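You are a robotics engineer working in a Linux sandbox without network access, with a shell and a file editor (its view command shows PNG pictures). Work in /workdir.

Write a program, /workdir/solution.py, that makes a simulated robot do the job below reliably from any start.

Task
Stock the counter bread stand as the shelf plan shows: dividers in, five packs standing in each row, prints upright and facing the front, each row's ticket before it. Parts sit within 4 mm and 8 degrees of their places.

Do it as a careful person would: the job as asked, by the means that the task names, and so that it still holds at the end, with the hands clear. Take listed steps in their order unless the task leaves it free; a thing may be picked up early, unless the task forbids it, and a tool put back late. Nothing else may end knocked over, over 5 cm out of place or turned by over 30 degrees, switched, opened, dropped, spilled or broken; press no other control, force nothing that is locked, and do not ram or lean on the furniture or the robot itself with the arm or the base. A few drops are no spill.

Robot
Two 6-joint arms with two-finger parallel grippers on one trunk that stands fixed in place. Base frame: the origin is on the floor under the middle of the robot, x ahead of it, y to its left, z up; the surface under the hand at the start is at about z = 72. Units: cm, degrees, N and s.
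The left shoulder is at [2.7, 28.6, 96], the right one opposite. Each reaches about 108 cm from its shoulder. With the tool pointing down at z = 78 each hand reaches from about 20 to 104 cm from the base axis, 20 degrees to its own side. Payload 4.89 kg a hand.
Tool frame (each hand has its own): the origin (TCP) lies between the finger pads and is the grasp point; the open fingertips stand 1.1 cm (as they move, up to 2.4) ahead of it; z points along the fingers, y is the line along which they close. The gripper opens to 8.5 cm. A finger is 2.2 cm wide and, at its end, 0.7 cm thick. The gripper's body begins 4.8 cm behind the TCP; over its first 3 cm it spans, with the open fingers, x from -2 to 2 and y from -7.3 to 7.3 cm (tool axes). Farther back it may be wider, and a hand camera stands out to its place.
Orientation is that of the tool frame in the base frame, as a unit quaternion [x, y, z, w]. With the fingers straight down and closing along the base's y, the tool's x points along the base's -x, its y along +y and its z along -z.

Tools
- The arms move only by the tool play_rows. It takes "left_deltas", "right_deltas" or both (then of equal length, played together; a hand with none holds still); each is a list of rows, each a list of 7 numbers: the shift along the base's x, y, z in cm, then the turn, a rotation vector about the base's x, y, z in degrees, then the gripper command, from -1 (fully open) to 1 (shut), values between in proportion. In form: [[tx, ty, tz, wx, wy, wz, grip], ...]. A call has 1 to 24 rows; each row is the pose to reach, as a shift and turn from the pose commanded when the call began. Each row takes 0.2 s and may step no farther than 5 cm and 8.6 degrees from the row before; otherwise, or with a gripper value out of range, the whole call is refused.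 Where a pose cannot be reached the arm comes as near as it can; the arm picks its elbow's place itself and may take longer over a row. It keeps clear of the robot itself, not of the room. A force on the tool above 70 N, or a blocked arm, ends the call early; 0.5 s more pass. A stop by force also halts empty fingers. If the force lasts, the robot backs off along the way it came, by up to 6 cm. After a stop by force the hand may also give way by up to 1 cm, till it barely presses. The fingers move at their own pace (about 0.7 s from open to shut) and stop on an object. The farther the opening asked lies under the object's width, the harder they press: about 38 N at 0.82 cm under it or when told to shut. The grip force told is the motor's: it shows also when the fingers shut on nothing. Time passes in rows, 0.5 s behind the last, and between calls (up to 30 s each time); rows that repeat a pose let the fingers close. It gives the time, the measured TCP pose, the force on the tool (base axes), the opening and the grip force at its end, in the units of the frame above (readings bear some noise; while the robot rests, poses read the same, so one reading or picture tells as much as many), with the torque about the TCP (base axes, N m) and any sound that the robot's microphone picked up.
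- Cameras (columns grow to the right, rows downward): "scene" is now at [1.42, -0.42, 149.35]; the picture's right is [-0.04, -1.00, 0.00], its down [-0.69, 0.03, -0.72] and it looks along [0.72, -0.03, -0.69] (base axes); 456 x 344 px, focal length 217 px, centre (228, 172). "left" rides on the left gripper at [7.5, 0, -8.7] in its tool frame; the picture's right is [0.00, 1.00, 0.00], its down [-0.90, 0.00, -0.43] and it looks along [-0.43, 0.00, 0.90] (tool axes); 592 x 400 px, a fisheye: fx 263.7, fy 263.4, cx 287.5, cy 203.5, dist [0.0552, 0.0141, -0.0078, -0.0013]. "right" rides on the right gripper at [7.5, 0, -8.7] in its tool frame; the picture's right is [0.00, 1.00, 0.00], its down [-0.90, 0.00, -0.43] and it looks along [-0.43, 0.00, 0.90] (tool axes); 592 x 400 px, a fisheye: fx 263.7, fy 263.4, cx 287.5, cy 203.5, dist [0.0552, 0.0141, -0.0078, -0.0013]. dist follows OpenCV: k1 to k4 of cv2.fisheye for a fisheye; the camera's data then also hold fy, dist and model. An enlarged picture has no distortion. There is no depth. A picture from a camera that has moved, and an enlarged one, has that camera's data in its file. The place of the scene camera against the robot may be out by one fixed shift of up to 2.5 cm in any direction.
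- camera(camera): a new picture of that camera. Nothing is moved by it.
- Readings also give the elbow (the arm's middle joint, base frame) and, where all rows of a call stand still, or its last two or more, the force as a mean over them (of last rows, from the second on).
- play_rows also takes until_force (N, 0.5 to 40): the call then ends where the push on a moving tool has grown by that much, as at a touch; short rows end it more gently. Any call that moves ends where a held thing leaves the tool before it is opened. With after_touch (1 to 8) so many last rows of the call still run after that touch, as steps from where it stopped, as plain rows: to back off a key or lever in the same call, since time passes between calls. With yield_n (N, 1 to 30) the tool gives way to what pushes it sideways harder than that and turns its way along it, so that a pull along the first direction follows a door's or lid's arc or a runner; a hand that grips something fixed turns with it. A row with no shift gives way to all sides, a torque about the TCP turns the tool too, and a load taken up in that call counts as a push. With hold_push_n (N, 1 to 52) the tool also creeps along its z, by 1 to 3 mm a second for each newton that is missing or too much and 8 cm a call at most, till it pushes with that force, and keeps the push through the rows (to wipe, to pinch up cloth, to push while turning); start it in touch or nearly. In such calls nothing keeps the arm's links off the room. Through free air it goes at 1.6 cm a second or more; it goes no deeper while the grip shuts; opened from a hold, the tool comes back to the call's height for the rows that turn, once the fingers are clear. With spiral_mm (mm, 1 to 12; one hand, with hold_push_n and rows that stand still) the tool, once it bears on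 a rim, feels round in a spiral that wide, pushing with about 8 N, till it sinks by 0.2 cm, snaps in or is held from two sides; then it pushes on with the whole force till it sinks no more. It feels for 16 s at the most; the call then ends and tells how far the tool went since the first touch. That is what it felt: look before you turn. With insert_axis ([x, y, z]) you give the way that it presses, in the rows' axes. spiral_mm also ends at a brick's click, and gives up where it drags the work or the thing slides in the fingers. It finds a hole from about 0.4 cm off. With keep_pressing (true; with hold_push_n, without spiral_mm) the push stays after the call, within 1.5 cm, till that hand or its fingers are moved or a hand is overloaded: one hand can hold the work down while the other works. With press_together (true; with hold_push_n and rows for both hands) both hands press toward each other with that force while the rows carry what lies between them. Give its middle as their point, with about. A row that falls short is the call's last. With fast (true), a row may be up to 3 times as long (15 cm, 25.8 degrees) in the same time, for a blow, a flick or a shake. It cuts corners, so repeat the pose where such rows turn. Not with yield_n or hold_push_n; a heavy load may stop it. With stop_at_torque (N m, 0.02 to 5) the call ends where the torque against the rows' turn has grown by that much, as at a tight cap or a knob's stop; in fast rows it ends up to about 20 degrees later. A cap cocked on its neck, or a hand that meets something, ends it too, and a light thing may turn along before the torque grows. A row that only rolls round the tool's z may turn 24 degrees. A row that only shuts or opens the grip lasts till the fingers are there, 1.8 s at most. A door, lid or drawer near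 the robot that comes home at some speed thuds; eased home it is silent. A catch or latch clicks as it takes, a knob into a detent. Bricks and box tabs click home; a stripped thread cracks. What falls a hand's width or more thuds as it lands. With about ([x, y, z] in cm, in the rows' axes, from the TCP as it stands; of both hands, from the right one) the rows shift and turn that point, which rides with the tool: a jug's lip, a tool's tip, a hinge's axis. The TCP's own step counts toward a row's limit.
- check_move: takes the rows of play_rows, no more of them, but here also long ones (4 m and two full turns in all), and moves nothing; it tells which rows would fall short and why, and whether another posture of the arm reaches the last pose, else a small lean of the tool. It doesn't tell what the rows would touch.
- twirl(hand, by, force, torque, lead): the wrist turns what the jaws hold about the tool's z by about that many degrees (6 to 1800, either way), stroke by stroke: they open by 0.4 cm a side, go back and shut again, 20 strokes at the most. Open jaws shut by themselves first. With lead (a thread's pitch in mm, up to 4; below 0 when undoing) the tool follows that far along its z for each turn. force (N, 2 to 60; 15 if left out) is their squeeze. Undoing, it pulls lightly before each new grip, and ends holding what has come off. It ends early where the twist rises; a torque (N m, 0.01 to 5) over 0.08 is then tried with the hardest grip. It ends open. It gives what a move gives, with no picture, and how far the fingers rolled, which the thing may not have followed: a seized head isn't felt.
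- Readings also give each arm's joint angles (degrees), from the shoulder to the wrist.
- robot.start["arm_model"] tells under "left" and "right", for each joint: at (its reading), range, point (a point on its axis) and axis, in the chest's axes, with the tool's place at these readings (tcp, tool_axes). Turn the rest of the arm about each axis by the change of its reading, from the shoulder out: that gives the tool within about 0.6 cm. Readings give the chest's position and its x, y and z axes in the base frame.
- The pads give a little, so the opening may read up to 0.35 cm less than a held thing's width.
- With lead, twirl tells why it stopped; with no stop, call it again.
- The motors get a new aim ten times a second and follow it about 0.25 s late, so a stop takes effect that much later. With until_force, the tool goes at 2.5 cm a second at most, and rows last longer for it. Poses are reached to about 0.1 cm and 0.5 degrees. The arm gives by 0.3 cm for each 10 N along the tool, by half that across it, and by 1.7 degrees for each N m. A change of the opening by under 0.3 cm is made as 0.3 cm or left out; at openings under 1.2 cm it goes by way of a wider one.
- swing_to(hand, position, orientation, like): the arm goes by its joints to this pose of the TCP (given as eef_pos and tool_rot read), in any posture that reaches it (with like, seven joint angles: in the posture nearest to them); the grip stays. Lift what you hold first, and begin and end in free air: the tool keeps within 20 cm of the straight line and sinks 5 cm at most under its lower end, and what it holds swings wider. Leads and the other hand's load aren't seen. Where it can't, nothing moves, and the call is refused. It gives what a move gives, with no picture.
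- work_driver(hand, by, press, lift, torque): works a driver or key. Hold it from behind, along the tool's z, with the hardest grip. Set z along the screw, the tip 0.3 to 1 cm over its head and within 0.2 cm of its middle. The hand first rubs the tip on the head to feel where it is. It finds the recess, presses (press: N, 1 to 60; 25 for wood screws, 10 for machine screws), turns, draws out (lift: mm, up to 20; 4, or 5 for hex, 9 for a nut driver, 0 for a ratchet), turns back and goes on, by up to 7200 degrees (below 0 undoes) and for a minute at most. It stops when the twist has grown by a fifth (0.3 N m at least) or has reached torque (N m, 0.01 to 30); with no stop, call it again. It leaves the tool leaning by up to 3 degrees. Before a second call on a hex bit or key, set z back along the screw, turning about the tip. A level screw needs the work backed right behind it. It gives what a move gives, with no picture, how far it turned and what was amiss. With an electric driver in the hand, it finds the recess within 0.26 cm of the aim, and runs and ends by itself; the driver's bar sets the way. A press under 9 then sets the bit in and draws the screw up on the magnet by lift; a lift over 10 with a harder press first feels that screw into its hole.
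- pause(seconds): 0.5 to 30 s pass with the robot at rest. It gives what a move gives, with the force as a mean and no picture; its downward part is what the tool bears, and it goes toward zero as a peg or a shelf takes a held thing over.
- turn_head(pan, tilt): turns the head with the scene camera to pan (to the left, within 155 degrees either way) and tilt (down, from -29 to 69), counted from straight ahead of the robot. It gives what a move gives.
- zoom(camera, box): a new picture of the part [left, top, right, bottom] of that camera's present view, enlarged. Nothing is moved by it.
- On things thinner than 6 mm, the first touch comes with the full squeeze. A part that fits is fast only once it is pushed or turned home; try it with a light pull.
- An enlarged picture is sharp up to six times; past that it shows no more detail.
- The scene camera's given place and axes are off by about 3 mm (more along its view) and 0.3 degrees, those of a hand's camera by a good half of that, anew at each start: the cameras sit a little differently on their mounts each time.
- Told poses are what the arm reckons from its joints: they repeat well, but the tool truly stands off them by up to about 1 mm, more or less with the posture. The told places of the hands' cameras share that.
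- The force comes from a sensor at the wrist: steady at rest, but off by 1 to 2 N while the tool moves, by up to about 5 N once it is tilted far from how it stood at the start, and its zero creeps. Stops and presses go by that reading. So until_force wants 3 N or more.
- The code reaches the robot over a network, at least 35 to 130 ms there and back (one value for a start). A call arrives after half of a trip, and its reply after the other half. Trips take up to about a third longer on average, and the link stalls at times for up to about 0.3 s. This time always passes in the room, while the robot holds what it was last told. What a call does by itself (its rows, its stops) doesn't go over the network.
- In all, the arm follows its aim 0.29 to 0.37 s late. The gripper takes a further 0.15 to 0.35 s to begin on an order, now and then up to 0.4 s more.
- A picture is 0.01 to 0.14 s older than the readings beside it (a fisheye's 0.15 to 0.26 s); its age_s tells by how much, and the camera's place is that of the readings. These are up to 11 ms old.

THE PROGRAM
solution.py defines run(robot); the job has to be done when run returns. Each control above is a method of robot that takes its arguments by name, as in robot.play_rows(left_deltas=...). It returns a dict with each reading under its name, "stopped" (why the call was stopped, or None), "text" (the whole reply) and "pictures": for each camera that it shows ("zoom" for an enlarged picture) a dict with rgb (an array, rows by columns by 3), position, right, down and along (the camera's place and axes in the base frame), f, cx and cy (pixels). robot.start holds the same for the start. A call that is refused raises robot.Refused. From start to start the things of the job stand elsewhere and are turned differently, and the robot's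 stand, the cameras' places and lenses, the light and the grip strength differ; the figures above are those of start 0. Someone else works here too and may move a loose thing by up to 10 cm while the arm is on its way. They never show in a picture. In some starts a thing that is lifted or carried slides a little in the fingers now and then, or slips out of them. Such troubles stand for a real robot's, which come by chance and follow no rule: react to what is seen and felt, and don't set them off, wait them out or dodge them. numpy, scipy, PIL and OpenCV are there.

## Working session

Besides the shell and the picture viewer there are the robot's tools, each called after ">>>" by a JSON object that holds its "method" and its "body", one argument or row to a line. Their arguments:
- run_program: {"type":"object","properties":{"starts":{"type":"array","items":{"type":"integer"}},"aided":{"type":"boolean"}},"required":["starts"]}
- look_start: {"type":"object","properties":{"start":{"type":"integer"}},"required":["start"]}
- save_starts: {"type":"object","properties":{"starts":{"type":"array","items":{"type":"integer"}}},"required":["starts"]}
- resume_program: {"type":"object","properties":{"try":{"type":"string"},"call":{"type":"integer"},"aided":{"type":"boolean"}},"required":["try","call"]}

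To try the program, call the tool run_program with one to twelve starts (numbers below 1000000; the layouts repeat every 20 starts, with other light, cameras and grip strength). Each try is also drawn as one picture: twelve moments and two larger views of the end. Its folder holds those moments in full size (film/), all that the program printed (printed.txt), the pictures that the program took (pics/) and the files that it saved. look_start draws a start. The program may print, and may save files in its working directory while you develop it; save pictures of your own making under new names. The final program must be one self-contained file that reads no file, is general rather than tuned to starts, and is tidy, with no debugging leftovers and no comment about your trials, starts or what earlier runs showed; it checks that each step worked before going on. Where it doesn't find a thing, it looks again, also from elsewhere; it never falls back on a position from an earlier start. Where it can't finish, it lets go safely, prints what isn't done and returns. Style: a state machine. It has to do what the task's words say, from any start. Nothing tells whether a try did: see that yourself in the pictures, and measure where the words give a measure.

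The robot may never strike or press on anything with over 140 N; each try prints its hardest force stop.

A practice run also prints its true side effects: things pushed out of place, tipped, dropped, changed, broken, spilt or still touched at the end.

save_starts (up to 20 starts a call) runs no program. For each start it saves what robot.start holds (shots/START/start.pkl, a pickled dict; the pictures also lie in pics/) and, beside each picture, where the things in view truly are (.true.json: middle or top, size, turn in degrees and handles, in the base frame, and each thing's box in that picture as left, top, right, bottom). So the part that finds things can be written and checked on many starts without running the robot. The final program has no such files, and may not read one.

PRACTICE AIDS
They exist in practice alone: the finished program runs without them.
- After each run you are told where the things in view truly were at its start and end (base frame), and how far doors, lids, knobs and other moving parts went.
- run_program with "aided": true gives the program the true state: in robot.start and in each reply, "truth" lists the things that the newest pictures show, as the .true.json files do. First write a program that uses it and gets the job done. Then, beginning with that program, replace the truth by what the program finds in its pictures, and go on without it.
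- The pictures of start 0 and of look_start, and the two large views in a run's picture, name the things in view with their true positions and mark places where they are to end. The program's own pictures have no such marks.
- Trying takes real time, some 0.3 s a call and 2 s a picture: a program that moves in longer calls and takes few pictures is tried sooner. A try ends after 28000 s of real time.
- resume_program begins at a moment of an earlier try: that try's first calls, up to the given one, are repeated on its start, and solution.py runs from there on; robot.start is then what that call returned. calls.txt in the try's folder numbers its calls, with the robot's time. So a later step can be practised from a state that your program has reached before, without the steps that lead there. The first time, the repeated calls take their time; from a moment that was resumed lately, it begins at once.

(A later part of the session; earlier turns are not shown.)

View /tmp/m.png

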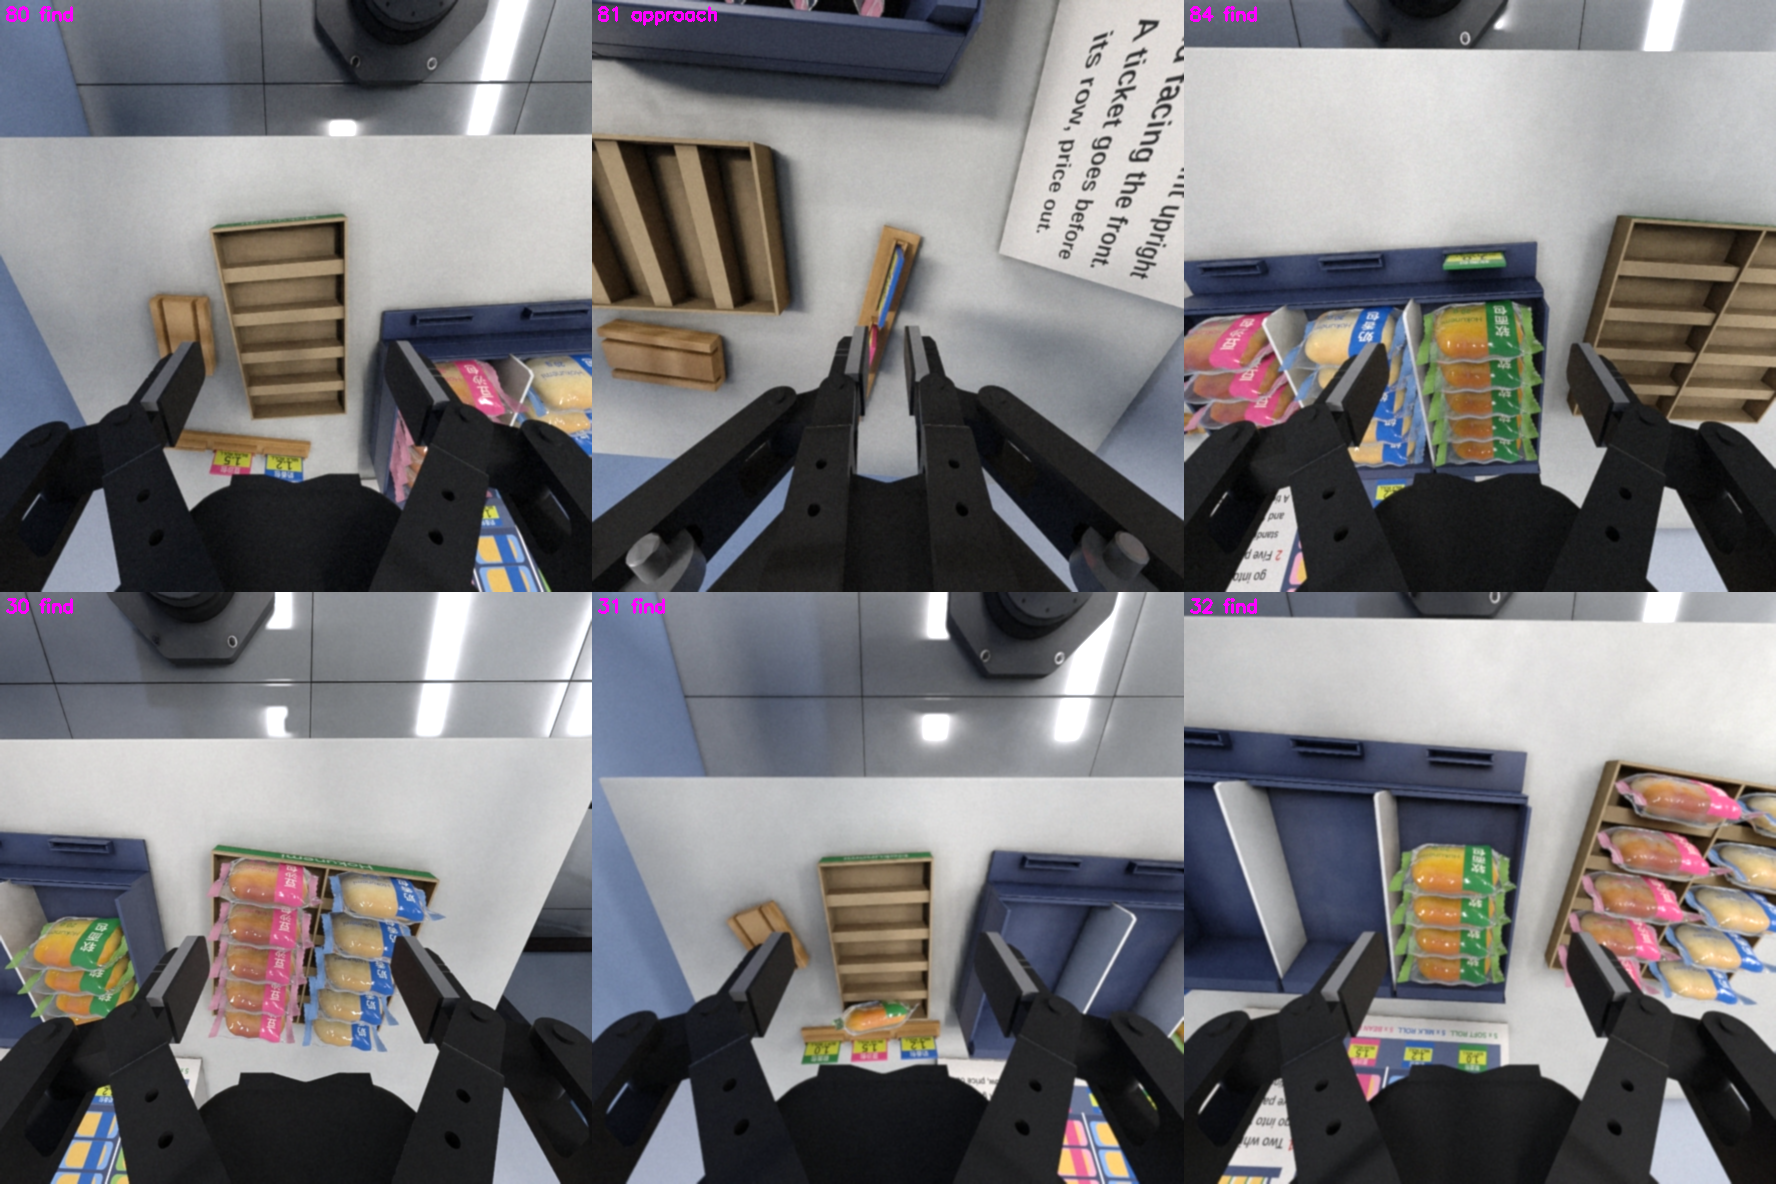

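```bash
cd /workdir/dev && cat src/a_base.py src/b_shapes.py src/c_vision.py
```

```text
"""Stocks the counter bread stand: dividers, then packs, then tickets.

Lengths are in cm and angles in degrees; a pose is a 4 x 4 matrix in the base frame.
The axes of the stand and of every part: x to its back, y to its left, z to its top.
"""
import collections
import itertools

import cv2
import numpy as np
from scipy import ndimage
from scipy.spatial.transform import Rotation

TABLE_Z = 72.0
UP = np.array([0.0, 0.0, 1.0])


# ---------------------------------------------------------------- poses

def shift(x=0.0, y=0.0, z=0.0):
    pose = np.eye(4)
    pose[:3, 3] = x, y, z
    return pose


def twist(vector):
    """The pose made of a shift (first three numbers) and a rotation vector (last three)."""
    pose = shift(*vector[:3])
    pose[:3, :3] = cv2.Rodrigues(np.radians(np.asarray(vector[3:], float)))[0]
    return pose


def untwist(pose):
    return np.concatenate([pose[:3, 3], Rotation.from_matrix(pose[:3, :3]).as_rotvec(degrees=True)])


def turn(x=0.0, y=0.0, z=0.0):
    return twist([0, 0, 0, x, y, z])


def frame(x_axis, z_axis, origin=(0, 0, 0)):
    """The pose with this z axis, and with its x axis as near to the given one as can be."""
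    z_axis = unit(z_axis)
    y_axis = unit(np.cross(z_axis, x_axis))
    pose = shift(*origin)
    pose[:3, :3] = np.column_stack([np.cross(y_axis, z_axis), y_axis, z_axis])
    return pose


def unit(vector):
    vector = np.asarray(vector, float)
    return vector / np.maximum(np.linalg.norm(vector, axis=-1, keepdims=True), 1e-9)


def inverse(pose):
    return np.linalg.inv(pose)


def apply(pose, points):
    return np.asarray(points, float) @ pose[:3, :3].T + pose[:3, 3]


def heading(pose):
    """The turn about the vertical, taken from the pose's y axis."""
    return np.degrees(np.arctan2(-pose[0, 1], pose[1, 1]))


def levelled(pose):
    return shift(*pose[:3, 3]) @ turn(z=heading(pose))


def apart(first, second):
    """Distance and angle between two poses."""
    between = untwist(inverse(first) @ second)
    return np.linalg.norm(between[:3]), np.linalg.norm(between[3:])


def near(first, second, distance, angle):
    return bool(np.all(np.array(apart(first, second)) < (distance, angle)))


# ---------------------------------------------------------------- what the things look like

def tint(paint, colour):
    """How much each pixel of a white-balanced picture looks like the paint: about 1 on it, under 0.5 off it."""
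    if isinstance(paint, tuple):
        return np.max([tint(each, colour) for each in paint], axis=0)
    red, green, blue = cv2.split(colour)
    level = colour.max(2) + 0.25
    if paint == "green":
        amount = np.minimum(green - red, 2 * (green - blue)) / level / 0.40
    elif paint == "blue":
        amount = np.min([blue - red, 2 * (blue - green), 3 * (green - red)], axis=0) / level / 0.46 - 0.35
    elif paint == "pink":
        amount = np.minimum(red - green, 3 * (blue - green)) / level / 0.46
    elif paint == "yellow":
        amount = np.minimum(red - blue, green - blue - 4 * (red - green)) / level / 0.5
    elif paint == "wood":
        amount = np.min([red - blue, 3 * (red - green), 3 * (green - blue)], axis=0) / level / 0.36
    elif paint == "crust":
        amount = np.min([red - blue, 2 * (red - green), 4 * (green - blue + 0.1)], axis=0) / level / 0.22
    elif paint == "slate":
        amount = 2 * np.log((blue + 0.05) / (red + 0.05)) - np.log(red + 0.3)
    elif paint == "dark":
        return -1.3 * np.log(red + 0.1)
    else:
        amount = cv2.morphologyEx(colour.min(2), cv2.MORPH_TOPHAT, np.ones((17, 17), np.uint8)) / 0.1
        amount = np.minimum(amount, 3 - 25 * np.ptp(colour, axis=2) / level)
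    if paint in COLOURS:
        amount = cv2.morphologyEx(amount, cv2.MORPH_CLOSE, cv2.getStructuringElement(cv2.MORPH_ELLIPSE, (9, 9)))
    return np.clip(amount, -0.2, 1.1)


class Shape:
    """Flat faces in one paint, each with its corners counter-clockwise as seen from outside."""

    def __init__(self, paint, *face_lists):
        self.paint = paint
        self.faces = [np.array(face, float) for faces in face_lists for face in faces]
        self.middles = np.array([face.mean(0) for face in self.faces])
        self.normals = unit([np.cross(face, np.roll(face, -1, 0)).sum(0) for face in self.faces])
        self.starts = np.concatenate(self.faces)
        self.ends = np.concatenate([np.roll(face, -1, 0) for face in self.faces])
        self.owners = np.repeat(np.arange(len(self.faces)), [len(face) for face in self.faces])
        edges = list(zip(map(tuple, self.starts.round(3)), map(tuple, self.ends.round(3))))
        owner_of = dict(zip(edges, self.owners))
        self.neighbours = np.array([owner_of.get((end, start), -1) for start, end in edges])

    def facing(self, eye):
        return np.sum(self.normals * (eye - self.middles), axis=1) > 0

    def contour(self, eye):
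        """Starts and ends of the edges that have a visible face on one side only."""
        facing = np.append(self.facing(eye), False)
        chosen = facing[self.owners] & ~facing[self.neighbours]
        return self.starts[chosen], self.ends[chosen]


def prism(section, right, left):
    """The faces of a convex (x, z) section that is drawn out along y."""
    near, far = (np.array([(x, y, z) for x, z in section], float) for y in (right, left))
    middle = (near.mean(0) + far.mean(0)) / 2
    faces = [near, far] + [np.array([near[i - 1], near[i], far[i], far[i - 1]]) for i in range(len(near))]
    return [face if np.cross(face[1] - face[0], face[2] - face[1]) @ (face[0] - middle) > 0 else face[::-1]
            for face in faces]


def strip(path, right, left):
    """The faces of an (x, z) path, going up and back, that is drawn out along y."""
    return [[(x0, left, z0), (x0, right, z0), (x1, right, z1), (x1, left, z1)]
            for (x0, z0), (x1, z1) in zip(path, path[1:])]


def cuboid(low, high):
    return prism([(low[0], low[2]), (high[0], low[2]), (high[0], high[2]), (low[0], high[2])], low[1], high[1])


def plate(right, left, bottom, top, x=0.0):
    """One upright face that looks to the front."""
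    return strip([(x, bottom), (x, top)], right, left)


def hull(rings, angles):
    """Faces between oval rings (y, depth, height) that lie round the y axis; angle 0 is at the front."""
    out, up = (np.sign(wave) * np.abs(wave.round(6)) ** 0.77
               for wave in (np.cos(np.radians(angles)), np.sin(np.radians(angles))))
    loops = [np.column_stack([-0.06 - depth * out, y + 0.06 * out, height * up]) for y, depth, height in rings]
    return [[left[i], right[i], right[i + 1], left[i + 1]]
            for right, left in zip(loops, loops[1:]) for i in range(len(angles) - 1)]


BAND = hull([(1.0, 1.6, 2.95), (2.35, 1.57, 3.24), (3.76, 1.31, 3.32)], np.linspace(-90, 90, 11))
BUN = hull([(y, 1.36 * size, 2.8 * size) for y, size in zip(
    (-4.0, -3.75, -3.15, -2.1, 0.1, 2.35, 3.4, 4.0, 4.25), (0.02, 0.6, 0.82, 0.96, 1, 0.96, 0.82, 0.6, 0.02))],
    np.linspace(0, 360, 17))
COLOURS = ("green", "blue", "pink")
ROW_Y = (12.6, 0.0, -12.6)
SLOT_Y = (6.3, -6.3)
STAND_BOXES = [
    ((-13.02, -19.05, 0), (13.0, 19.05, 0.78)),
    ((-9.35, -19.05, 0), (13.0, 19.05, 2.4)),
    ((-9.3, -19.05, 0), (-8.68, 19.05, 4.58)),
    ((-8.65, 18.75, 0), (13.0, 19.07, 6.75)),
    ((-8.65, -19.07, 0), (13.0, -18.75, 6.75)),
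    ((11.16, -18.75, 0), (13.0, 18.75, 8.0)),
    ((12.75, -19.07, 0), (13.0, 19.07, 8.0)),
    *(((-12.72, y - 3.2, 0), (-11.6, y + 3.2, 1.83)) for y in ROW_Y),
]
SIDE_BOXES = [((-14, y - 0.5, 0), (14, y + 0.5, 8.2)) for y in (-19, 19)]
STAND = Shape("slate", *(cuboid(*box) for box in STAND_BOXES))
SLOTS = Shape("dark", *(strip(path, y - 0.24, y + 0.24) for y in SLOT_Y
                        for path in ([(9.69, 2.4), (11.16, 8.0), (12.75, 8.0)], [(-9.2, 4.5), (-8.68, 4.5)])))
PLAN_LEAN = turn(y=29.5)
PLAN_BOX = ((-1.2, -22.2, -1), (15.0, 22.2, 31.5))
PLAN_COLUMNS = (15.4, 7.1, -1.2)
PLAN = [Shape("yellow", *(plate(y - 2.08, y + 2.08, 4.03, 5.93) for y in PLAN_COLUMNS)),
        Shape("slate", plate(-5.5, 19.7, 3.15, 25.05))]
PAD = [(-1.1, -2.65), (1.1, -2.65), (1.1, 0.9), (0.9, 1.1), (-0.9, 1.1), (-1.1, 0.9)]
OPEN_PADS = Shape("dark", prism(PAD, 4.26, 4.96), prism(PAD, -4.96, -4.26))
FINGER_BACKS = [(np.eye(4), low, high) for low, high in (
    ((-3, 4.85, -5), (3, 9, 0.85)), ((-3, -9, -5), (3, -4.85, 0.85)), ((-1.3, -9, -2.7), (0, 9, -2.3)))]


# ---------------------------------------------------------------- finding shapes in pictures

class View:
    """An undistorted picture, its camera's pose, and the boxes (pose, low, high) that hide things in it."""

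    def __init__(self, picture, white, correction, screens=()):
        self.pose = frame(picture["right"], picture["along"], picture["position"]) @ correction
        self.focal, self.centre = picture["f"], np.array([picture["cx"], picture["cy"]]) - 0.5
        self.colour = cv2.GaussianBlur((picture["rgb"] / white).astype(np.float32), (0, 0), 0.8)
        self.size = np.array(self.colour.shape[1::-1])
        self.screens = list(screens)
        self.tints, self.masks = {}, {}

    @property
    def eye(self):
        return self.pose[:3, 3]

    def project(self, points):
        local = (np.asarray(points) - self.eye) @ self.pose[:3, :3]
        return self.focal * local[..., :2] / np.maximum(local[..., 2:], 1.0) + self.centre

    def onto(self, pixels, height):
        """Where the rays through the pixels meet a level plane."""
        rays = (np.asarray(pixels) - self.centre) / self.focal @ self.pose[:3, :2].T + self.pose[:3, 2]
        return self.eye + rays * (height - self.eye[2]) / np.minimum(rays[..., 2:], -1e-3)

    def shows(self, points, screens=()):
        pixels = self.project(points)
        shown = np.all((pixels > 3) & (pixels < self.size - 4), axis=1) & ((points - self.eye) @ self.pose[:3, 2] > 1)
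        for pose, low, high in [*self.screens, *screens]:
            eye = apply(inverse(pose), self.eye)
            shares = (np.array([low, high]) - eye)[:, None] / (apply(inverse(pose), points) - eye + 1e-9)
            entry, leave = shares.min(0).max(1), shares.max(0).min(1)
            shown &= (entry > np.minimum(leave, 1)) | (leave < 0)
        return shown

    def tint(self, paint):
        if paint not in self.tints:
            self.tints[paint] = tint(paint, self.colour)
        return self.tints[paint]

    def mask(self, paint):
        if paint not in self.masks:
            self.masks[paint] = np.clip(5 * self.tint(paint) - 2.5, 0, 1)
        return self.masks[paint]

    def painted(self, paint, points):
        """The share of the points that look painted."""
        return float(sample(self.mask(paint), self.project(points)[None]).mean())

    def draw(self, shape, pose):
        """The shape as a small black and white picture, and the pixel at its top left."""
        pixels = np.clip(self.project(apply(pose, shape.starts)), -self.size, 2 * self.size)
        corner = np.clip(pixels.min(0), 0, self.size).astype(int) - 6
        canvas = np.zeros((np.clip(pixels.max(0), 0, self.size).astype(int) + 7 - corner)[::-1], np.uint8)
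        for index in np.flatnonzero(shape.facing(apply(inverse(pose), self.eye))):
            cv2.fillConvexPoly(canvas, (16 * (pixels[shape.owners == index] - corner)).astype(np.int32), 1, shift=4)
        return canvas, corner

    def spots(self, paint, height, cell):
        """Places on the counter, one to a cell of that size, where the paint shows at that height."""
        points = self.onto(np.argwhere(self.mask(paint)[::2, ::2] > 0.5)[:, ::-1] * 2, height)
        points = points[on_counter(points)]
        points = points[self.shows(points)]
        _, cells, counts = np.unique(np.round(points[:, :2] / cell), axis=0, return_inverse=True, return_counts=True)
        return [points[cells.ravel() == index].mean(0) for index in np.argsort(-counts) if counts[index] >= 5]


def on_counter(points):
    return (np.abs(points[..., 0] - 80) < 42) & (np.abs(points[..., 1]) < 80)


def sample(image, pixels):
    return cv2.remap(image, pixels.astype(np.float32), None, cv2.INTER_LINEAR, borderMode=cv2.BORDER_REPLICATE)


class Outline:
    """Points on a shape's visible outline, each paired with the nearest edge of its paint in a view."""

    def __init__(self, shape, pose, view, reach, screens=()):
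        starts, ends = shape.contour(apply(inverse(pose), view.eye))
        runs = view.project(apply(pose, ends)) - view.project(apply(pose, starts))
        counts = np.clip(np.round(np.linalg.norm(runs, axis=1) / 4), 1, 60).astype(int)
        edge = np.repeat(np.arange(len(counts)), counts)
        shares = (np.arange(len(edge)) - (np.cumsum(counts) - counts)[edge] + 0.5) / counts[edge]
        points = starts[edge] + shares[:, None] * (ends - starts)[edge]
        normals = unit(runs[edge, ::-1] * [-1, 1])
        pixels = view.project(apply(pose, points))
        canvas, corner = view.draw(shape, pose)
        beside = np.clip(np.round(pixels + 2.2 * normals - corner), 0, np.array(canvas.shape[::-1]) - 1).astype(int)
        kept = view.shows(apply(pose, points), screens) & (canvas[beside[:, 1], beside[:, 0]] == 0)
        self.view, self.count = view, int(kept.sum())
        points, pixels, normals = points[kept], pixels[kept], normals[kept]
        offsets = self.edge_offsets(shape.paint, pixels, normals, reach) if self.count else np.zeros(0)
        found = np.isfinite(offsets)
        self.points, self.normals = points[found], normals[found]
        self.edges = pixels[found] + offsets[found, None] * self.normals

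    def edge_offsets(self, paint, pixels, normals, reach):
        """How far out the paint ends at each pixel, or NaN."""
        steps = np.arange(-reach - 2, reach + 3)
        lines = pixels[:, None] + steps[:, None] * normals[:, None]
        colour, painted = sample(self.view.colour, lines), sample(self.view.tint(paint), lines)
        contrast = np.linalg.norm(colour[:, 2:] - colour[:, :-2], axis=2)
        drop = painted[:, :-4] - painted[:, 4:]
        before, peak, after = contrast[:, :-2], contrast[:, 1:-1], contrast[:, 2:]
        merit = np.where((drop > 0.3) & (peak >= before) & (peak > after) & (peak > 0.03),
                         drop * np.sqrt(peak) / (1 + (steps[2:-2] / reach) ** 2), 0)
        best = np.arange(len(merit)), merit.argmax(1)
        between = 0.5 * (before - after)[best] / np.minimum((before - 2 * peak + after)[best], -1e-6)
        return np.where(merit[best] > 0, steps[2:-2][best[1]] + between, np.nan)

    def misses(self, pose):
        return np.sum((self.view.project(apply(pose, self.points)) - self.edges) * self.normals, axis=1)


Fit = collections.namedtuple("Fit", "pose share")


def fit(shapes, views, guess, spread, screens=(), reaches=(12, 8, 5, 3), hinge=0.0):
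    """Lays a shape's outline on the edges in the views, and tells what share of it was found.

    spread says how far the guess may be off along and about its levelled axes, which lie at the hinge's height."""
    pivot = levelled(guess @ shift(z=hinge))
    rest, spread, offset = inverse(pivot) @ guess, np.maximum(spread, 1e-3), np.zeros(6)

    def misses(vector):
        return np.concatenate([outline.misses(pivot @ twist(vector) @ rest) for outline in outlines])

    for reach in reaches:
        outlines = [Outline(shape, pivot @ twist(offset) @ rest, view, reach, screens)
                    for shape in shapes for view in views]
        for _ in range(3):
            miss = misses(offset)
            slopes = np.column_stack([(misses(offset + 0.01 * axis) - miss) / 0.01 for axis in np.eye(6)])
            weighted = slopes.T / ((reach / 3) ** 2 + miss ** 2) / 4
            offset -= np.linalg.solve(weighted @ slopes + np.diag(spread ** -2), weighted @ miss + offset / spread ** 2)
    found = np.sum(1 / (1 + (1.5 * misses(offset) / reaches[-1]) ** 4))
    return Fit(pivot @ twist(offset) @ rest, found / (sum(outline.count for outline in outlines) + 3))


def slide(shape, view, guess, radius):
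    """Shifts a guess sideways, by up to the radius, to where the shape best covers its paint."""
    drawn, corner = view.draw(shape, guess)
    if drawn.sum() < 12:
        return Fit(guess, 0.0)
    rim = cv2.dilate(drawn, np.ones((9, 9), np.uint8)) - drawn
    stencil = (drawn / drawn.sum() - 0.7 * rim / max(rim.sum(), 1)).astype(np.float32)
    middle = apply(guess, shape.middles.mean(0))
    reach = int(radius * view.focal / np.linalg.norm(middle - view.eye)) + 1
    area = cv2.warpAffine(view.mask(shape.paint), np.column_stack([np.eye(2), reach - corner]),
                          (drawn.shape[1] + 2 * reach, drawn.shape[0] + 2 * reach), flags=cv2.INTER_NEAREST)
    _, cover, _, where = cv2.minMaxLoc(cv2.matchTemplate(area, stencil, cv2.TM_CCORR))
    moved = view.onto(view.project(middle) + where - reach, middle[2])
    return Fit(shift(*(moved - middle)) @ guess, cover)


def best_first(fits):
    return sorted(fits, key=lambda found: -found.share)


def search(shapes, view, guesses, radius, spread, tries=12, plausible=lambda pose: True):
    """Fits the shapes from the most promising guesses; the best fit comes first."""
    chosen = []
    for pose, cover in best_first(slide(shapes[0], view, guess, radius) for guess in guesses):
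        if cover < 0.25 or len(chosen) == tries:
            break
        if plausible(pose) and not any(near(pose, other, 1.0, 5) for other in chosen):
            chosen.append(pose)
    fits = (fit(shapes, [view], pose, spread) for pose in chosen)
    return best_first(found for found in fits if plausible(found.pose))


def headed_all_ways(spots, posture, step):
    """Guesses that put the origin of a posture at each spot."""
    return [shift(*spot) @ turn(z=angle) @ posture for spot in spots for angle in range(0, 360, step)]
```

```bash
cd /workdir/dev && cat src/d_hand.py src/e_parts.py src/f_cameras.py
```

```text
# ---------------------------------------------------------------- arms and hands

FULL_OPENING = 8.5
SOFT_SQUEEZE = 4.7
FINGERS_DOWN = frame([-1, 0, 0], [0, 0, -1])
CAMERA_ON_TOOL = frame([0, 1, 0], [-0.43, 0, 0.903], [7.5, 0, -8.7])
TRAVEL_Z = TABLE_Z + 18.0


def tip_reach(opening):
    """How far the fingertips stand ahead of the TCP."""
    return float(np.interp(opening, [0, 2, 3.5, 5, 6.5, 8.5], [2.38, 2.36, 2.25, 2.03, 1.72, 1.1]))


def gripper_boxes(tool, opening):
    """Boxes (pose, low, high) round the fingers, their links and the palm."""
    tip, half = tip_reach(opening), opening / 2
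    finger = [((-1.2, half - 0.1, tip - 4.0), (1.2, half + 1.4, tip + 0.1)),
              ((-1.6, half + 0.1, tip - 6.0), (1.6, half + 3.3, tip - 3.9)),
              ((-2.0, min(half, 0.6 + half / 2), -8.5), (2.0, 6.8, tip - 5.3))]
    return ([(tool @ turn(z=angle), low, high) for angle in (0, 180) for low, high in finger]
            + [(tool, (-3.2, -4.0, -14.0), (3.2, 4.0, -6.0))])


def gripper_corners(opening):
    """Outer points of the knuckles, the camera, the box opposite it and the wrist, in the tool's axes."""
    spans = [((-1.5, 1.5), opening / 2 + 3.2, (tip_reach(opening) - 4.35,)), ((-2.0, 2.0), 6.75, (-7.3,)),
             ((6.4, 9.9), 1.9, (-8.3, -11.6)), ((-5.4,), 1.7, (-8.4, -12.2)), ((-4.0, 4.0), 4.0, (-14, -20, -28))]
    return np.array([(x, y, z) for xs, half, zs in spans for x in xs for y in (-half, half) for z in zs])


def any_inside(points, boxes):
    for pose, low, high in boxes:
        local = apply(inverse(pose), points)
        if np.all((local > low) & (local < high), axis=-1).any():
            return True
    return False


class Arm:
    """Closed-form kinematics of one arm in its elbow-up posture; the left mirrors the right."""

    def __init__(self, model, chest):
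        points, axes = np.array(model["point"]), np.array(model["axis"])
        self.mirror = np.array([1.0, np.sign(axes[0][2]), 1.0])
        self.base = points[0] + chest
        self.upper = np.linalg.norm(np.cross(points[3] - points[1], axes[1]))
        self.fore = np.linalg.norm(np.cross(points[4] - points[3], axes[1]))
        self.offset = abs((points[5] - points[0]) @ axes[1])
        self.wrist = abs((points[6] - points[5]) @ axes[5])
        self.tool = abs((model["tcp"] - points[5]) @ axes[6])

    def solve(self, tool):
        """Angles that fix the tool's orientation (pan, pitch, swing, roll), and the reach to spare."""
        x_axis, z_axis = tool[:3, 0] * self.mirror, tool[:3, 2] * self.mirror
        wrist = (tool[:3, 3] - self.base) * self.mirror - self.tool * z_axis
        radius = np.sqrt(max(wrist[0] ** 2 + wrist[1] ** 2 - self.offset ** 2, 1.0))
        pan = np.arctan2(wrist[1], wrist[0]) - np.arctan2(self.offset, radius)
        back = turn(z=-np.degrees(pan))[:3, :3]
        x_axis, z_axis = back @ x_axis, back @ z_axis
        pitch = np.arctan2(-z_axis[0], -z_axis[2])
        link = np.array([np.cos(pitch), 0, -np.sin(pitch)])
        roll = np.arctan2(z_axis @ np.cross(x_axis, link), -link @ x_axis)
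        stretch = np.hypot(radius - self.wrist * link[0], wrist[2] - self.wrist * link[2])
        angles = np.degrees([pan, pitch, np.arccos(np.clip(z_axis[1], -1, 1)), roll])
        return angles, min(self.upper + self.fore - stretch, stretch - 22.0)

    def reaches(self, tool, spare=0.5):
        (pan, _, swing, roll), left_over = self.solve(tool)
        return left_over >= spare and abs(roll) < 170 and 20 < swing < 160 and abs(pan) < 75

    def orientation(self, angles):
        pan, pitch, swing, roll = angles
        axes = (turn(z=pan) @ turn(y=pitch) @ turn(x=-swing) @ turn(y=roll))[:3, :3]
        return frame(-axes[:, 0] * self.mirror, axes[:, 1] * self.mirror)


class Link:
    """The robot, with its newest readings kept at hand."""

    def __init__(self, robot):
        self.robot = robot
        self.readings = dict(robot.start)

    def call(self, control, **arguments):
        reply = getattr(self.robot, control)(**arguments)
        self.readings.update(reply)
        return reply


class Hand:
    """One arm with its gripper. Moves return why they were stopped, or None."""

    def __init__(self, link, side):
        self.link, self.side = link, side
        self.arm = Arm(link.readings["arm_model"][side], np.array(link.readings["chest position"]))
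        self.asked, self.trim = self.opening, 0.0
        self.rest = shift(38, 1.24 * self.arm.base[1], TABLE_Z + 32) @ FINGERS_DOWN
        self.tall_things = []

    def reading(self, name):
        return self.link.readings[f"{self.side}_{name}"]

    @property
    def pose(self):
        pose = shift(*self.reading("eef_pos"))
        pose[:3, :3] = Rotation.from_quat(self.reading("tool_rot")).as_matrix()
        return pose

    @property
    def opening(self):
        return self.reading("opening")

    @property
    def squeeze(self):
        return self.reading("grasp_force")

    @property
    def force(self):
        return np.array(self.reading("wrist_force"))

    def play(self, poses, opening=None, **options):
        """Plays one row for each pose, in as few calls as it takes."""
        if opening is not None:
            self.asked = opening
        grip = float(np.clip(1 - 2 * self.asked / FULL_OPENING, -1, 1))
        origin = self.pose
        for first in range(0, len(poses), 24):
            batch = poses[first:first + 24]
            rows = [[*(pose[:3, 3] - origin[:3, 3]).tolist(), *untwist(pose @ inverse(origin))[3:].tolist(), grip]
                    for pose in batch]
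            stopped = self.link.call("play_rows", **{f"{self.side}_deltas": rows}, **options)["stopped"]
            if stopped:
                return stopped
            origin = batch[-1]
        return None

    def line(self, start, end, step):
        """Poses on a straight line, with the wrist turning the way that its joints allow."""
        first, last = self.arm.solve(start)[0], self.arm.solve(end)[0]
        distance, angle = apart(start, end)
        count = int(max(1, np.ceil(distance / step), np.ceil(angle / 8)))
        while True:
            poses = [shift(*(start[:3, 3] + share * (end[:3, 3] - start[:3, 3])))
                     @ self.arm.orientation(first + share * (last - first))
                     for share in np.linspace(0, 1, count + 1)]
            if all(apart(a, b)[1] < 8.3 for a, b in zip(poses, poses[1:])):
                return poses[1:]
            count += 1 + count // 8

    def follow(self, legs, opening=None, **options):
        """Goes through the legs, each a goal pose and the length of a row on the way there."""
        poses, start = [], self.pose
        for end, step in legs:
            poses += self.line(start, end, step)
            start = end
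        return self.play(poses + poses[-1:] * 2, opening, **options)

    def go(self, goal, step=3.0, opening=None, **options):
        return self.follow([(goal, step)], opening, **options)

    def passes(self, tool):
        """Whether the hand, with a part in it, keeps off the tall things."""
        load = [(x, y, 6.5) for x in (-6, 6) for y in (-3, 3)]
        return not any_inside(apply(tool, [*gripper_corners(FULL_OPENING), *load]), self.tall_things)

    def travel(self, goal, opening=None):
        """Goes up, across and down, over the low things and round the tall ones."""
        ends = [shift(z=max(TRAVEL_Z - pose[2, 3], 0)) @ pose for pose in (self.pose, goal)]
        way = ends
        for back in (8, 16):
            if not all(self.passes(pose) for a, b in zip(way, way[1:]) for pose in self.line(a, b, 2.0)[1:-2]):
                way = [ends[0], *(shift(x=-back) @ end for end in ends if end[0, 3] > 80), ends[1]]
        stopped = self.follow([(way[0], 2.5), *((pose, 4.5) for pose in way[1:]), (goal, 2.5)], opening)
        if not stopped and not near(self.pose, goal, 0.5, 1.5):
            stopped = self.go(goal)
        return stopped

    def grip(self, opening):
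        return self.play([self.pose], opening)

    def pinch(self, grip):
        """Closes on something that bears little; what the squeeze turns out to be trims the next pinch."""
        for _ in range(3):
            self.grip(grip.ask + self.trim)
            self.trim = float(np.clip(self.trim + (self.squeeze - SOFT_SQUEEZE) / 80, -0.15, 0.1))
            if 2.5 < self.squeeze < 7:
                return
            self.grip(grip.width + 0.4)
        self.grip(grip.ask + self.trim)

    def park(self):
        if apart(self.pose, self.rest)[0] > 2:
            return self.travel(self.rest)
        return None

    def viewpoint(self, target, distance, yaw=0.0):
        """A pose within reach from which the camera sees the target as steeply as it can, or None."""
        outward = unit((target - self.arm.base) * [1, 1, 0])
        for slant in range(0, 61, 5):
            tool = twist([0, 0, 0, *(slant * np.cross(outward, UP))]) @ turn(z=yaw) @ FINGERS_DOWN
            sight = apply(tool @ CAMERA_ON_TOOL @ turn(x=12), [0, 0, distance])
            tool = shift(*(target - sight)) @ tool
            if self.arm.reaches(tool, 1.0) and tool[2, 3] > TABLE_Z + 14 and self.passes(tool):
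                return tool
        return None


# ---------------------------------------------------------------- the kinds of part

# pose: the tool in the part's axes; width: of the part between the pads; ajar, ask: openings before and in the hold.
Grip = collections.namedtuple("Grip", "pose width ajar ask cost")


def grip_pose(tip, width, yaw, tilt):
    """The tool coming from above with its fingertips at a point of the part, tilted in the plane of its pads."""
    return shift(*tip) @ turn(z=yaw) @ FINGERS_DOWN @ turn(y=tilt) @ shift(z=-tip_reach(width))


def distinct(fits, least, distance):
    """The poses of the fits that are good enough, without those that repeat a better one."""
    poses = []
    for pose, share in best_first(fits):
        if share >= least and all(apart(pose, other)[0] > distance for other in poses):
            poses.append(pose)
    return poses


class Part:
    """What the kinds of part have in common. Each kind gives:

    half: half its size; shapes: what is seen of it; grips: the ways to hold it;
    play_in_hand, play_in_seat: how far its pose may be off there;
    entry: the height over its seat at which it is still free; push: the force that ends its way down;
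    probes: sideways shifts to try in turn if it catches; let_go: by how much the fingers open from it."""

    half = np.zeros(3)
    probes = [(0, 0)]

    def fit_in_hand(self, view, guess):
        return fit(self.shapes, [view], guess, self.play_in_hand, reaches=(24, 12, 6, 4), hinge=0.8)

    def box(self, pose, margin=0.0):
        return pose, -self.half - margin, self.half + margin

    def as_gripped(self, pose):
        """The pose that the part takes when the fingers close on it."""
        return levelled(pose)

    def as_set_down(self, seat):
        return seat


def nose_down(angle, back, up):
    """A divider tipped forward about its lower back corner, and shifted."""
    return shift(10.85 + back, 0, up - 2.5) @ turn(y=-angle) @ shift(-10.85, 0, 2.5)


class Divider(Part):
    name = "divider"
    half = np.array([10.85, 0.15, 2.5])
    shapes = [Shape("white edge", strip([(-10.8, 2.5), (10.8, 2.5)], -0.16, 0.16))]
    grips = [Grip(grip_pose((0, 0, abs(tilt) / 75 - 0.7), 0.3, yaw, tilt), 0.3, 2.0, 0.0, abs(tilt) / 15)
             for yaw in (0, 180) for tilt in (0, -15, -30, -45)]
    play_in_hand, play_in_seat = [0, 0.05, 0, 0, 0, 0.4], [0.2, 0.3, 0.1, 0, 0.5, 1]
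    entry, push, let_go = nose_down(-4.2, -1, 9), 10, 1.2
    perch = nose_down(-4.2, -1, 0)
    way_down = [(nose_down(10, 0, 4.3), 0.15), (nose_down(0, 0, 0.4), 0.2), (shift(z=-0.3), 0.15)]
    probes = [(0, 0), (0, 0), (0, 0.2), (0, -0.2)]

    def clues(self, view):
        """Wood that is far from all print comes first."""
        prints = [spot for paint in (*COLOURS, "yellow") for spot in view.spots(paint, TABLE_Z + 4, 4)]
        return sorted(view.spots("wood", TABLE_Z + 2, 10),
                      key=lambda spot: -min([12, *(np.linalg.norm(spot - other) for other in prints)]))[:3]

    def sightings(self, view, expected=None):
        """Top edges that stand over a wooden rack."""
        gleam = (view.mask("white edge") > 0.5).astype(np.uint8)
        lines = cv2.HoughLinesP(gleam, 1, np.pi / 360, 50, minLineLength=60, maxLineGap=6)
        fits = []
        for line in [] if lines is None else lines.reshape(-1, 2, 2):
            ends = view.onto(line, TABLE_Z + 5.8)
            if not (on_counter(ends).all() and view.shows(ends).any()):
                continue
            guess = frame((ends[1] - ends[0]) * np.sign(ends[1, 0] - ends[0, 0] + 1e-6), UP, ends.mean(0) - 2.5 * UP)
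            along = np.arange(-16, 16, 0.25)
            beside = apply(guess, [[(x, y, -1.3) for x in along] for y in (-1.0, -0.6, 0.6, 1.0)])
            wooden = along[sample(view.mask("wood"), view.project(beside)).max(0) > 0.5]
            if len(wooden) > 24 and np.ptp(wooden) < 13:
                guess = guess @ shift(x=wooden.min() + 5)
                if not any(near(guess, found.pose, 0.6, 1) for found in fits):
                    fits.append(fit(self.shapes, [view], guess, [0.5, 1, 0, 0, 0, 4], reaches=(8, 5, 3)))
        poses = distinct([found for found in fits if self.overhangs(view, found.pose)], 0.4, 2.5)
        return sorted(poses, key=lambda pose: abs(pose[1, 3]) if expected is None else apart(pose, expected)[0])

    def overhangs(self, view, pose):
        """Whether the top edge also stands out from the bare counter, as no gap between two things does."""
        lines = apply(pose, [[(x, y, 2.5) for x in np.arange(-10.5, 10.6, 0.25)] for y in (-0.6, 0, 0.6)])
        bare = sample(view.colour, view.project(lines)).min(axis=(0, 2)) > 0.5
        return np.sum(bare & (sample(view.mask("white edge"), view.project(lines))[1] > 0.5) & view.shows(lines[1])) > 10


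def askew(yaw, lean, up):
    """A pack turned and leant about its bottom, and lifted. Turned, it is shorter than its row is wide."""
    return shift(0, -yaw / 130, up - 3.3) @ turn(z=yaw) @ turn(y=lean) @ shift(z=3.3)


CARTON_PITCH = 5.17


class Pack(Part):
    half = np.array([1.75, 5.85, 3.3])
    grips = [Grip(grip_pose((0, 0, abs(tilt) / 90 - 0.2), 3.5, yaw, tilt), 3.48, 5.3, 3.31, cost + abs(tilt) / 15)
             for yaw, cost in ((-90, 0), (90, 1.5)) for tilt in (0, -10, 10, -20, 20, -30, 30)]
    play_in_hand, play_in_seat = [0.03, 0.06, 0.5, 0.8, 12, 0.5], [1.0, 0.4, 0.05, 1, 10, 5]
    entry, push, let_go = askew(-20, -4, 7.2), 4, 0.55
    way_down = [(askew(-20, -4, 6.9), 0.4), (askew(-20, -7, 2.9), 0.45), (askew(0, -7, 1.2), 0.25),
                (askew(0, -7, 0.5), 0.35), (askew(0, -7, -0.2), 0.15)]

    def __init__(self, colour):
        self.name, self.colour = f"{colour} pack", colour
        self.shapes = [Shape(colour, BAND), Shape((colour, "crust"), BAND, BUN)]

    def clues(self, view):
        spots = view.spots(self.colour, TABLE_Z + 5.5, 8)
        return [np.mean([other for other in spots if np.linalg.norm(other - spot) < 16], axis=0) for spot in spots]

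    def sightings(self, view, expected=None):
        """Standing packs; those with none in front of them come first."""
        def has_bun(pose):
            return view.painted("crust", apply(pose, [(-0.3, y, 1.2) for y in np.linspace(-2.5, 0.3, 8)])) > 0.5

        def found_from(guesses, radius, lean, yaw):
            return search(self.shapes, view, guesses, radius, [2, 2, 0.1, 0.5, lean, yaw], 20, has_bun)

        poses = [] if expected is None else distinct(found_from([expected], 1.5, 8, 5), 0.5, 3.0)
        if not poses:
            spots = view.spots(self.colour, TABLE_Z + 5.7, 4)
            guesses = headed_all_ways(spots, shift(0.8, -2.3, -2) @ turn(y=12), 20)
            poses = distinct(found_from(guesses, 2.5, 5, 15), 0.42, 3.0)
        column = [levelled(pose) @ shift(x=CARTON_PITCH * place) @ turn(y=lean)
                  for pose in poses[:1] for place in range(-4, 2) for lean in (15, 0, 30, -15)]
        poses = distinct(found_from(poses + column, 1.5, 8, 4), 0.5, 3.0)
        return sorted(poses, key=lambda pose: sum((inverse(pose) @ other)[0, 3] < -1 for other in poses))

    def as_gripped(self, pose):
        upright = levelled(pose)
        return upright @ shift(x=-2.3 * pose[:3, 2] @ upright[:3, 0])

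    def as_set_down(self, seat):
        """Upright on the place of its bottom, which leaves room for a finger behind it."""
        return levelled(seat) @ shift(x=-3.4 * seat[0, 2])


class Ticket(Part):
    half = np.array([0.2, 2.8, 2.2])
    grips = ([Grip(grip_pose((0, 0, 0.3), 0.4, yaw, tilt), 0.4, 1.8, 0.0, abs(tilt) / 15)
              for yaw in (-90, 90) for tilt in (0, -15, 15, -30, 30, 45)]
             + [Grip(grip_pose((0, 0, 1.0), 0, 0, tilt) @ shift(z=1.8), 5.6, 6.6, 5.3, 4 + abs(tilt) / 15)
                for tilt in (-15, -25, -35, -45)])
    play_in_hand, play_in_seat = [0.05, 0.25, 1, 1, 1, 1], [0.3, 0.3, 0.3, 2, 6, 2]
    entry, push, let_go = shift(z=2.8), 6, 0.9
    way_down = [(shift(z=2.0), 0.2), (shift(z=-0.4), 0.15)]
    probes = [(0, 0), (0, 0.2), (0, -0.2), (0.17, 0), (-0.17, 0)]

    def __init__(self, colour):
        self.name, self.colour = f"{colour} ticket", colour
        self.shapes = [Shape((colour, "yellow"), cuboid((-0.2, -2.8, -1.1), self.half)),
                       Shape("yellow", plate(-2.58, 2.58, -1.1, 1.0, -0.2))]

    def fit_in_hand(self, view, guess):
        """In the hand no holder hides its foot."""
        whole = Shape((self.colour, "yellow"), cuboid(-self.half, self.half))
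        return fit([whole], [view], guess, self.play_in_hand, reaches=(24, 12, 6, 4), hinge=1.2)

    def clues(self, view):
        return [pose[:3, 3] for pose in self.sightings(view)] + view.spots("yellow", TABLE_Z + 3, 10)

    def sightings(self, view, expected=None):
        """The ticket with its price in view, or from any side if it is where it was expected."""
        def along(pose, x, z):
            return apply(pose, [(x, y, z) for y in np.linspace(-2.3, 2.3, 12)])

        fits = [] if expected is None else search(self.shapes, view, [expected], 1.5, [0.5, 0.5, 0.05, 0, 1.5, 4])
        if not distinct(fits, 0.5, 0):
            guesses = headed_all_ways(view.spots("yellow", TABLE_Z + 3, 4), np.eye(4), 15)
            guesses = [guess for guess in guesses if apply(inverse(guess), view.eye)[0] < -2]
            fits = [found for found in search(self.shapes, view, guesses, 2.5, [2, 2, 0.05, 0, 1, 10], tries=24)
                    if view.painted("yellow", along(found.pose, -0.2, 0.3)) > 0.3]
        fits = [found for found in fits if view.painted(self.colour, along(found.pose, -0.1, 2.1)) > 0.2]
        return distinct(fits, 0.5, 4.0)[:1]


# ---------------------------------------------------------------- cameras

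CLOSE, WIDE, WIDEST = [118, 33, 458, 373], [88, 0, 488, 400], [48, 0, 528, 400]


def white_point(pictures):
    """The colour of the counter top in the pictures."""
    top = np.array([(x, y, TABLE_Z) for x in range(52, 100) for y in range(-60, 60)], float)
    views = [View(picture, 1.0, np.eye(4)) for picture in pictures]
    pixels = np.concatenate([sample(view.colour, view.project(top)[None])[0, view.shows(top)] for view in views])
    low, high = np.percentile(pixels.min(1), [75, 92])
    return np.median(pixels[(pixels.min(1) >= low) & (pixels.min(1) <= high)], axis=0)


class HandCamera:
    """The camera on a hand. Its true seat is found from where it sees the open finger pads."""

    def __init__(self, hand):
        self.hand = hand
        self.white, self.correction = None, np.eye(4)

    def shoot(self, box):
        return self.hand.link.call("zoom", camera=self.hand.side, box=box)["pictures"]["zoom"]

    def calibrate(self):
        """Moves the open hand to its rest; the brightest of the pictures on the way leaves only the fingers dark."""
        hand, pictures, seats = self.hand, [], []
        inward = -np.sign(hand.rest[1, 3])
        for forward, yaw in ((22, 25), (10, -20), (0, 0), (5, 45), (0, -45)):
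            hand.travel(shift(x=forward) @ hand.rest @ turn(z=-inward * yaw), FULL_OPENING)
            pictures.append(self.shoot(CLOSE))
            seats.append(untwist(inverse(hand.pose) @ View(pictures[-1], 1.0, np.eye(4)).pose))
            if len(pictures) < 3:
                continue
            self.white = white_point(pictures)
            blend = dict(pictures[0], rgb=np.max([picture["rgb"] for picture in pictures], axis=0))
            view = View(blend, self.white, np.eye(4), FINGER_BACKS)
            view.pose = twist(np.mean(seats, axis=0))
            pads = fit([OPEN_PADS], [view], np.eye(4), [0.2] * 6, reaches=(18, 10, 5, 3))
            if pads.share > 0.6:
                self.correction = inverse(view.pose) @ inverse(pads.pose) @ view.pose
                return

    def look(self, box=None):
        screens = gripper_boxes(self.hand.pose, self.hand.opening) + self.hand.tall_things
        return View(self.shoot(box or WIDE), self.white, self.correction, screens)


class SceneCamera:
    """The head camera. Its views are put together from enlarged tiles."""

    ZOOM = 4

    def __init__(self, link):
        self.link = link
        self.correction = np.eye(4)

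    def look(self, points, screens=()):
        whole = self.link.call("camera", camera="scene")["pictures"]["scene"]
        plain = View(whole, 1.0, self.correction)
        tile = plain.size // self.ZOOM
        pixels = np.clip(plain.project(points), 0, plain.size)
        counts = np.maximum(np.ceil(np.ptp(pixels, axis=0) / tile), 1).astype(int)
        corner = np.clip((pixels.min(0) + pixels.max(0) - counts * tile) // 2, 0, plain.size - counts * tile)
        tiles = [[self.tile(corner + tile * (column, row), tile) for column in range(counts[0])]
                 for row in range(counts[1])]
        joined = dict(tiles[0][0], rgb=np.vstack([np.hstack([each["rgb"] for each in row]) for row in tiles]))
        return View(joined, white_point([whole]), self.correction, screens)

    def tile(self, corner, size):
        box = [int(edge) for edge in (*corner, *(corner + size))]
        return self.link.call("zoom", camera="scene", box=box)["pictures"]["zoom"]

    def calibrate(self, view, stand):
        """Shifts the camera, and this view of it, so that it sees the stand where a hand has measured it."""
        seen = fit([STAND], [view], slide(STAND, view, stand, 5).pose, [1.5, 1.5, 1.5, 0, 0, 0.3])
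        if seen.share > 0.7:
            change = inverse(view.pose) @ stand @ inverse(seen.pose) @ view.pose
            self.correction, view.pose = self.correction @ change, view.pose @ change
```

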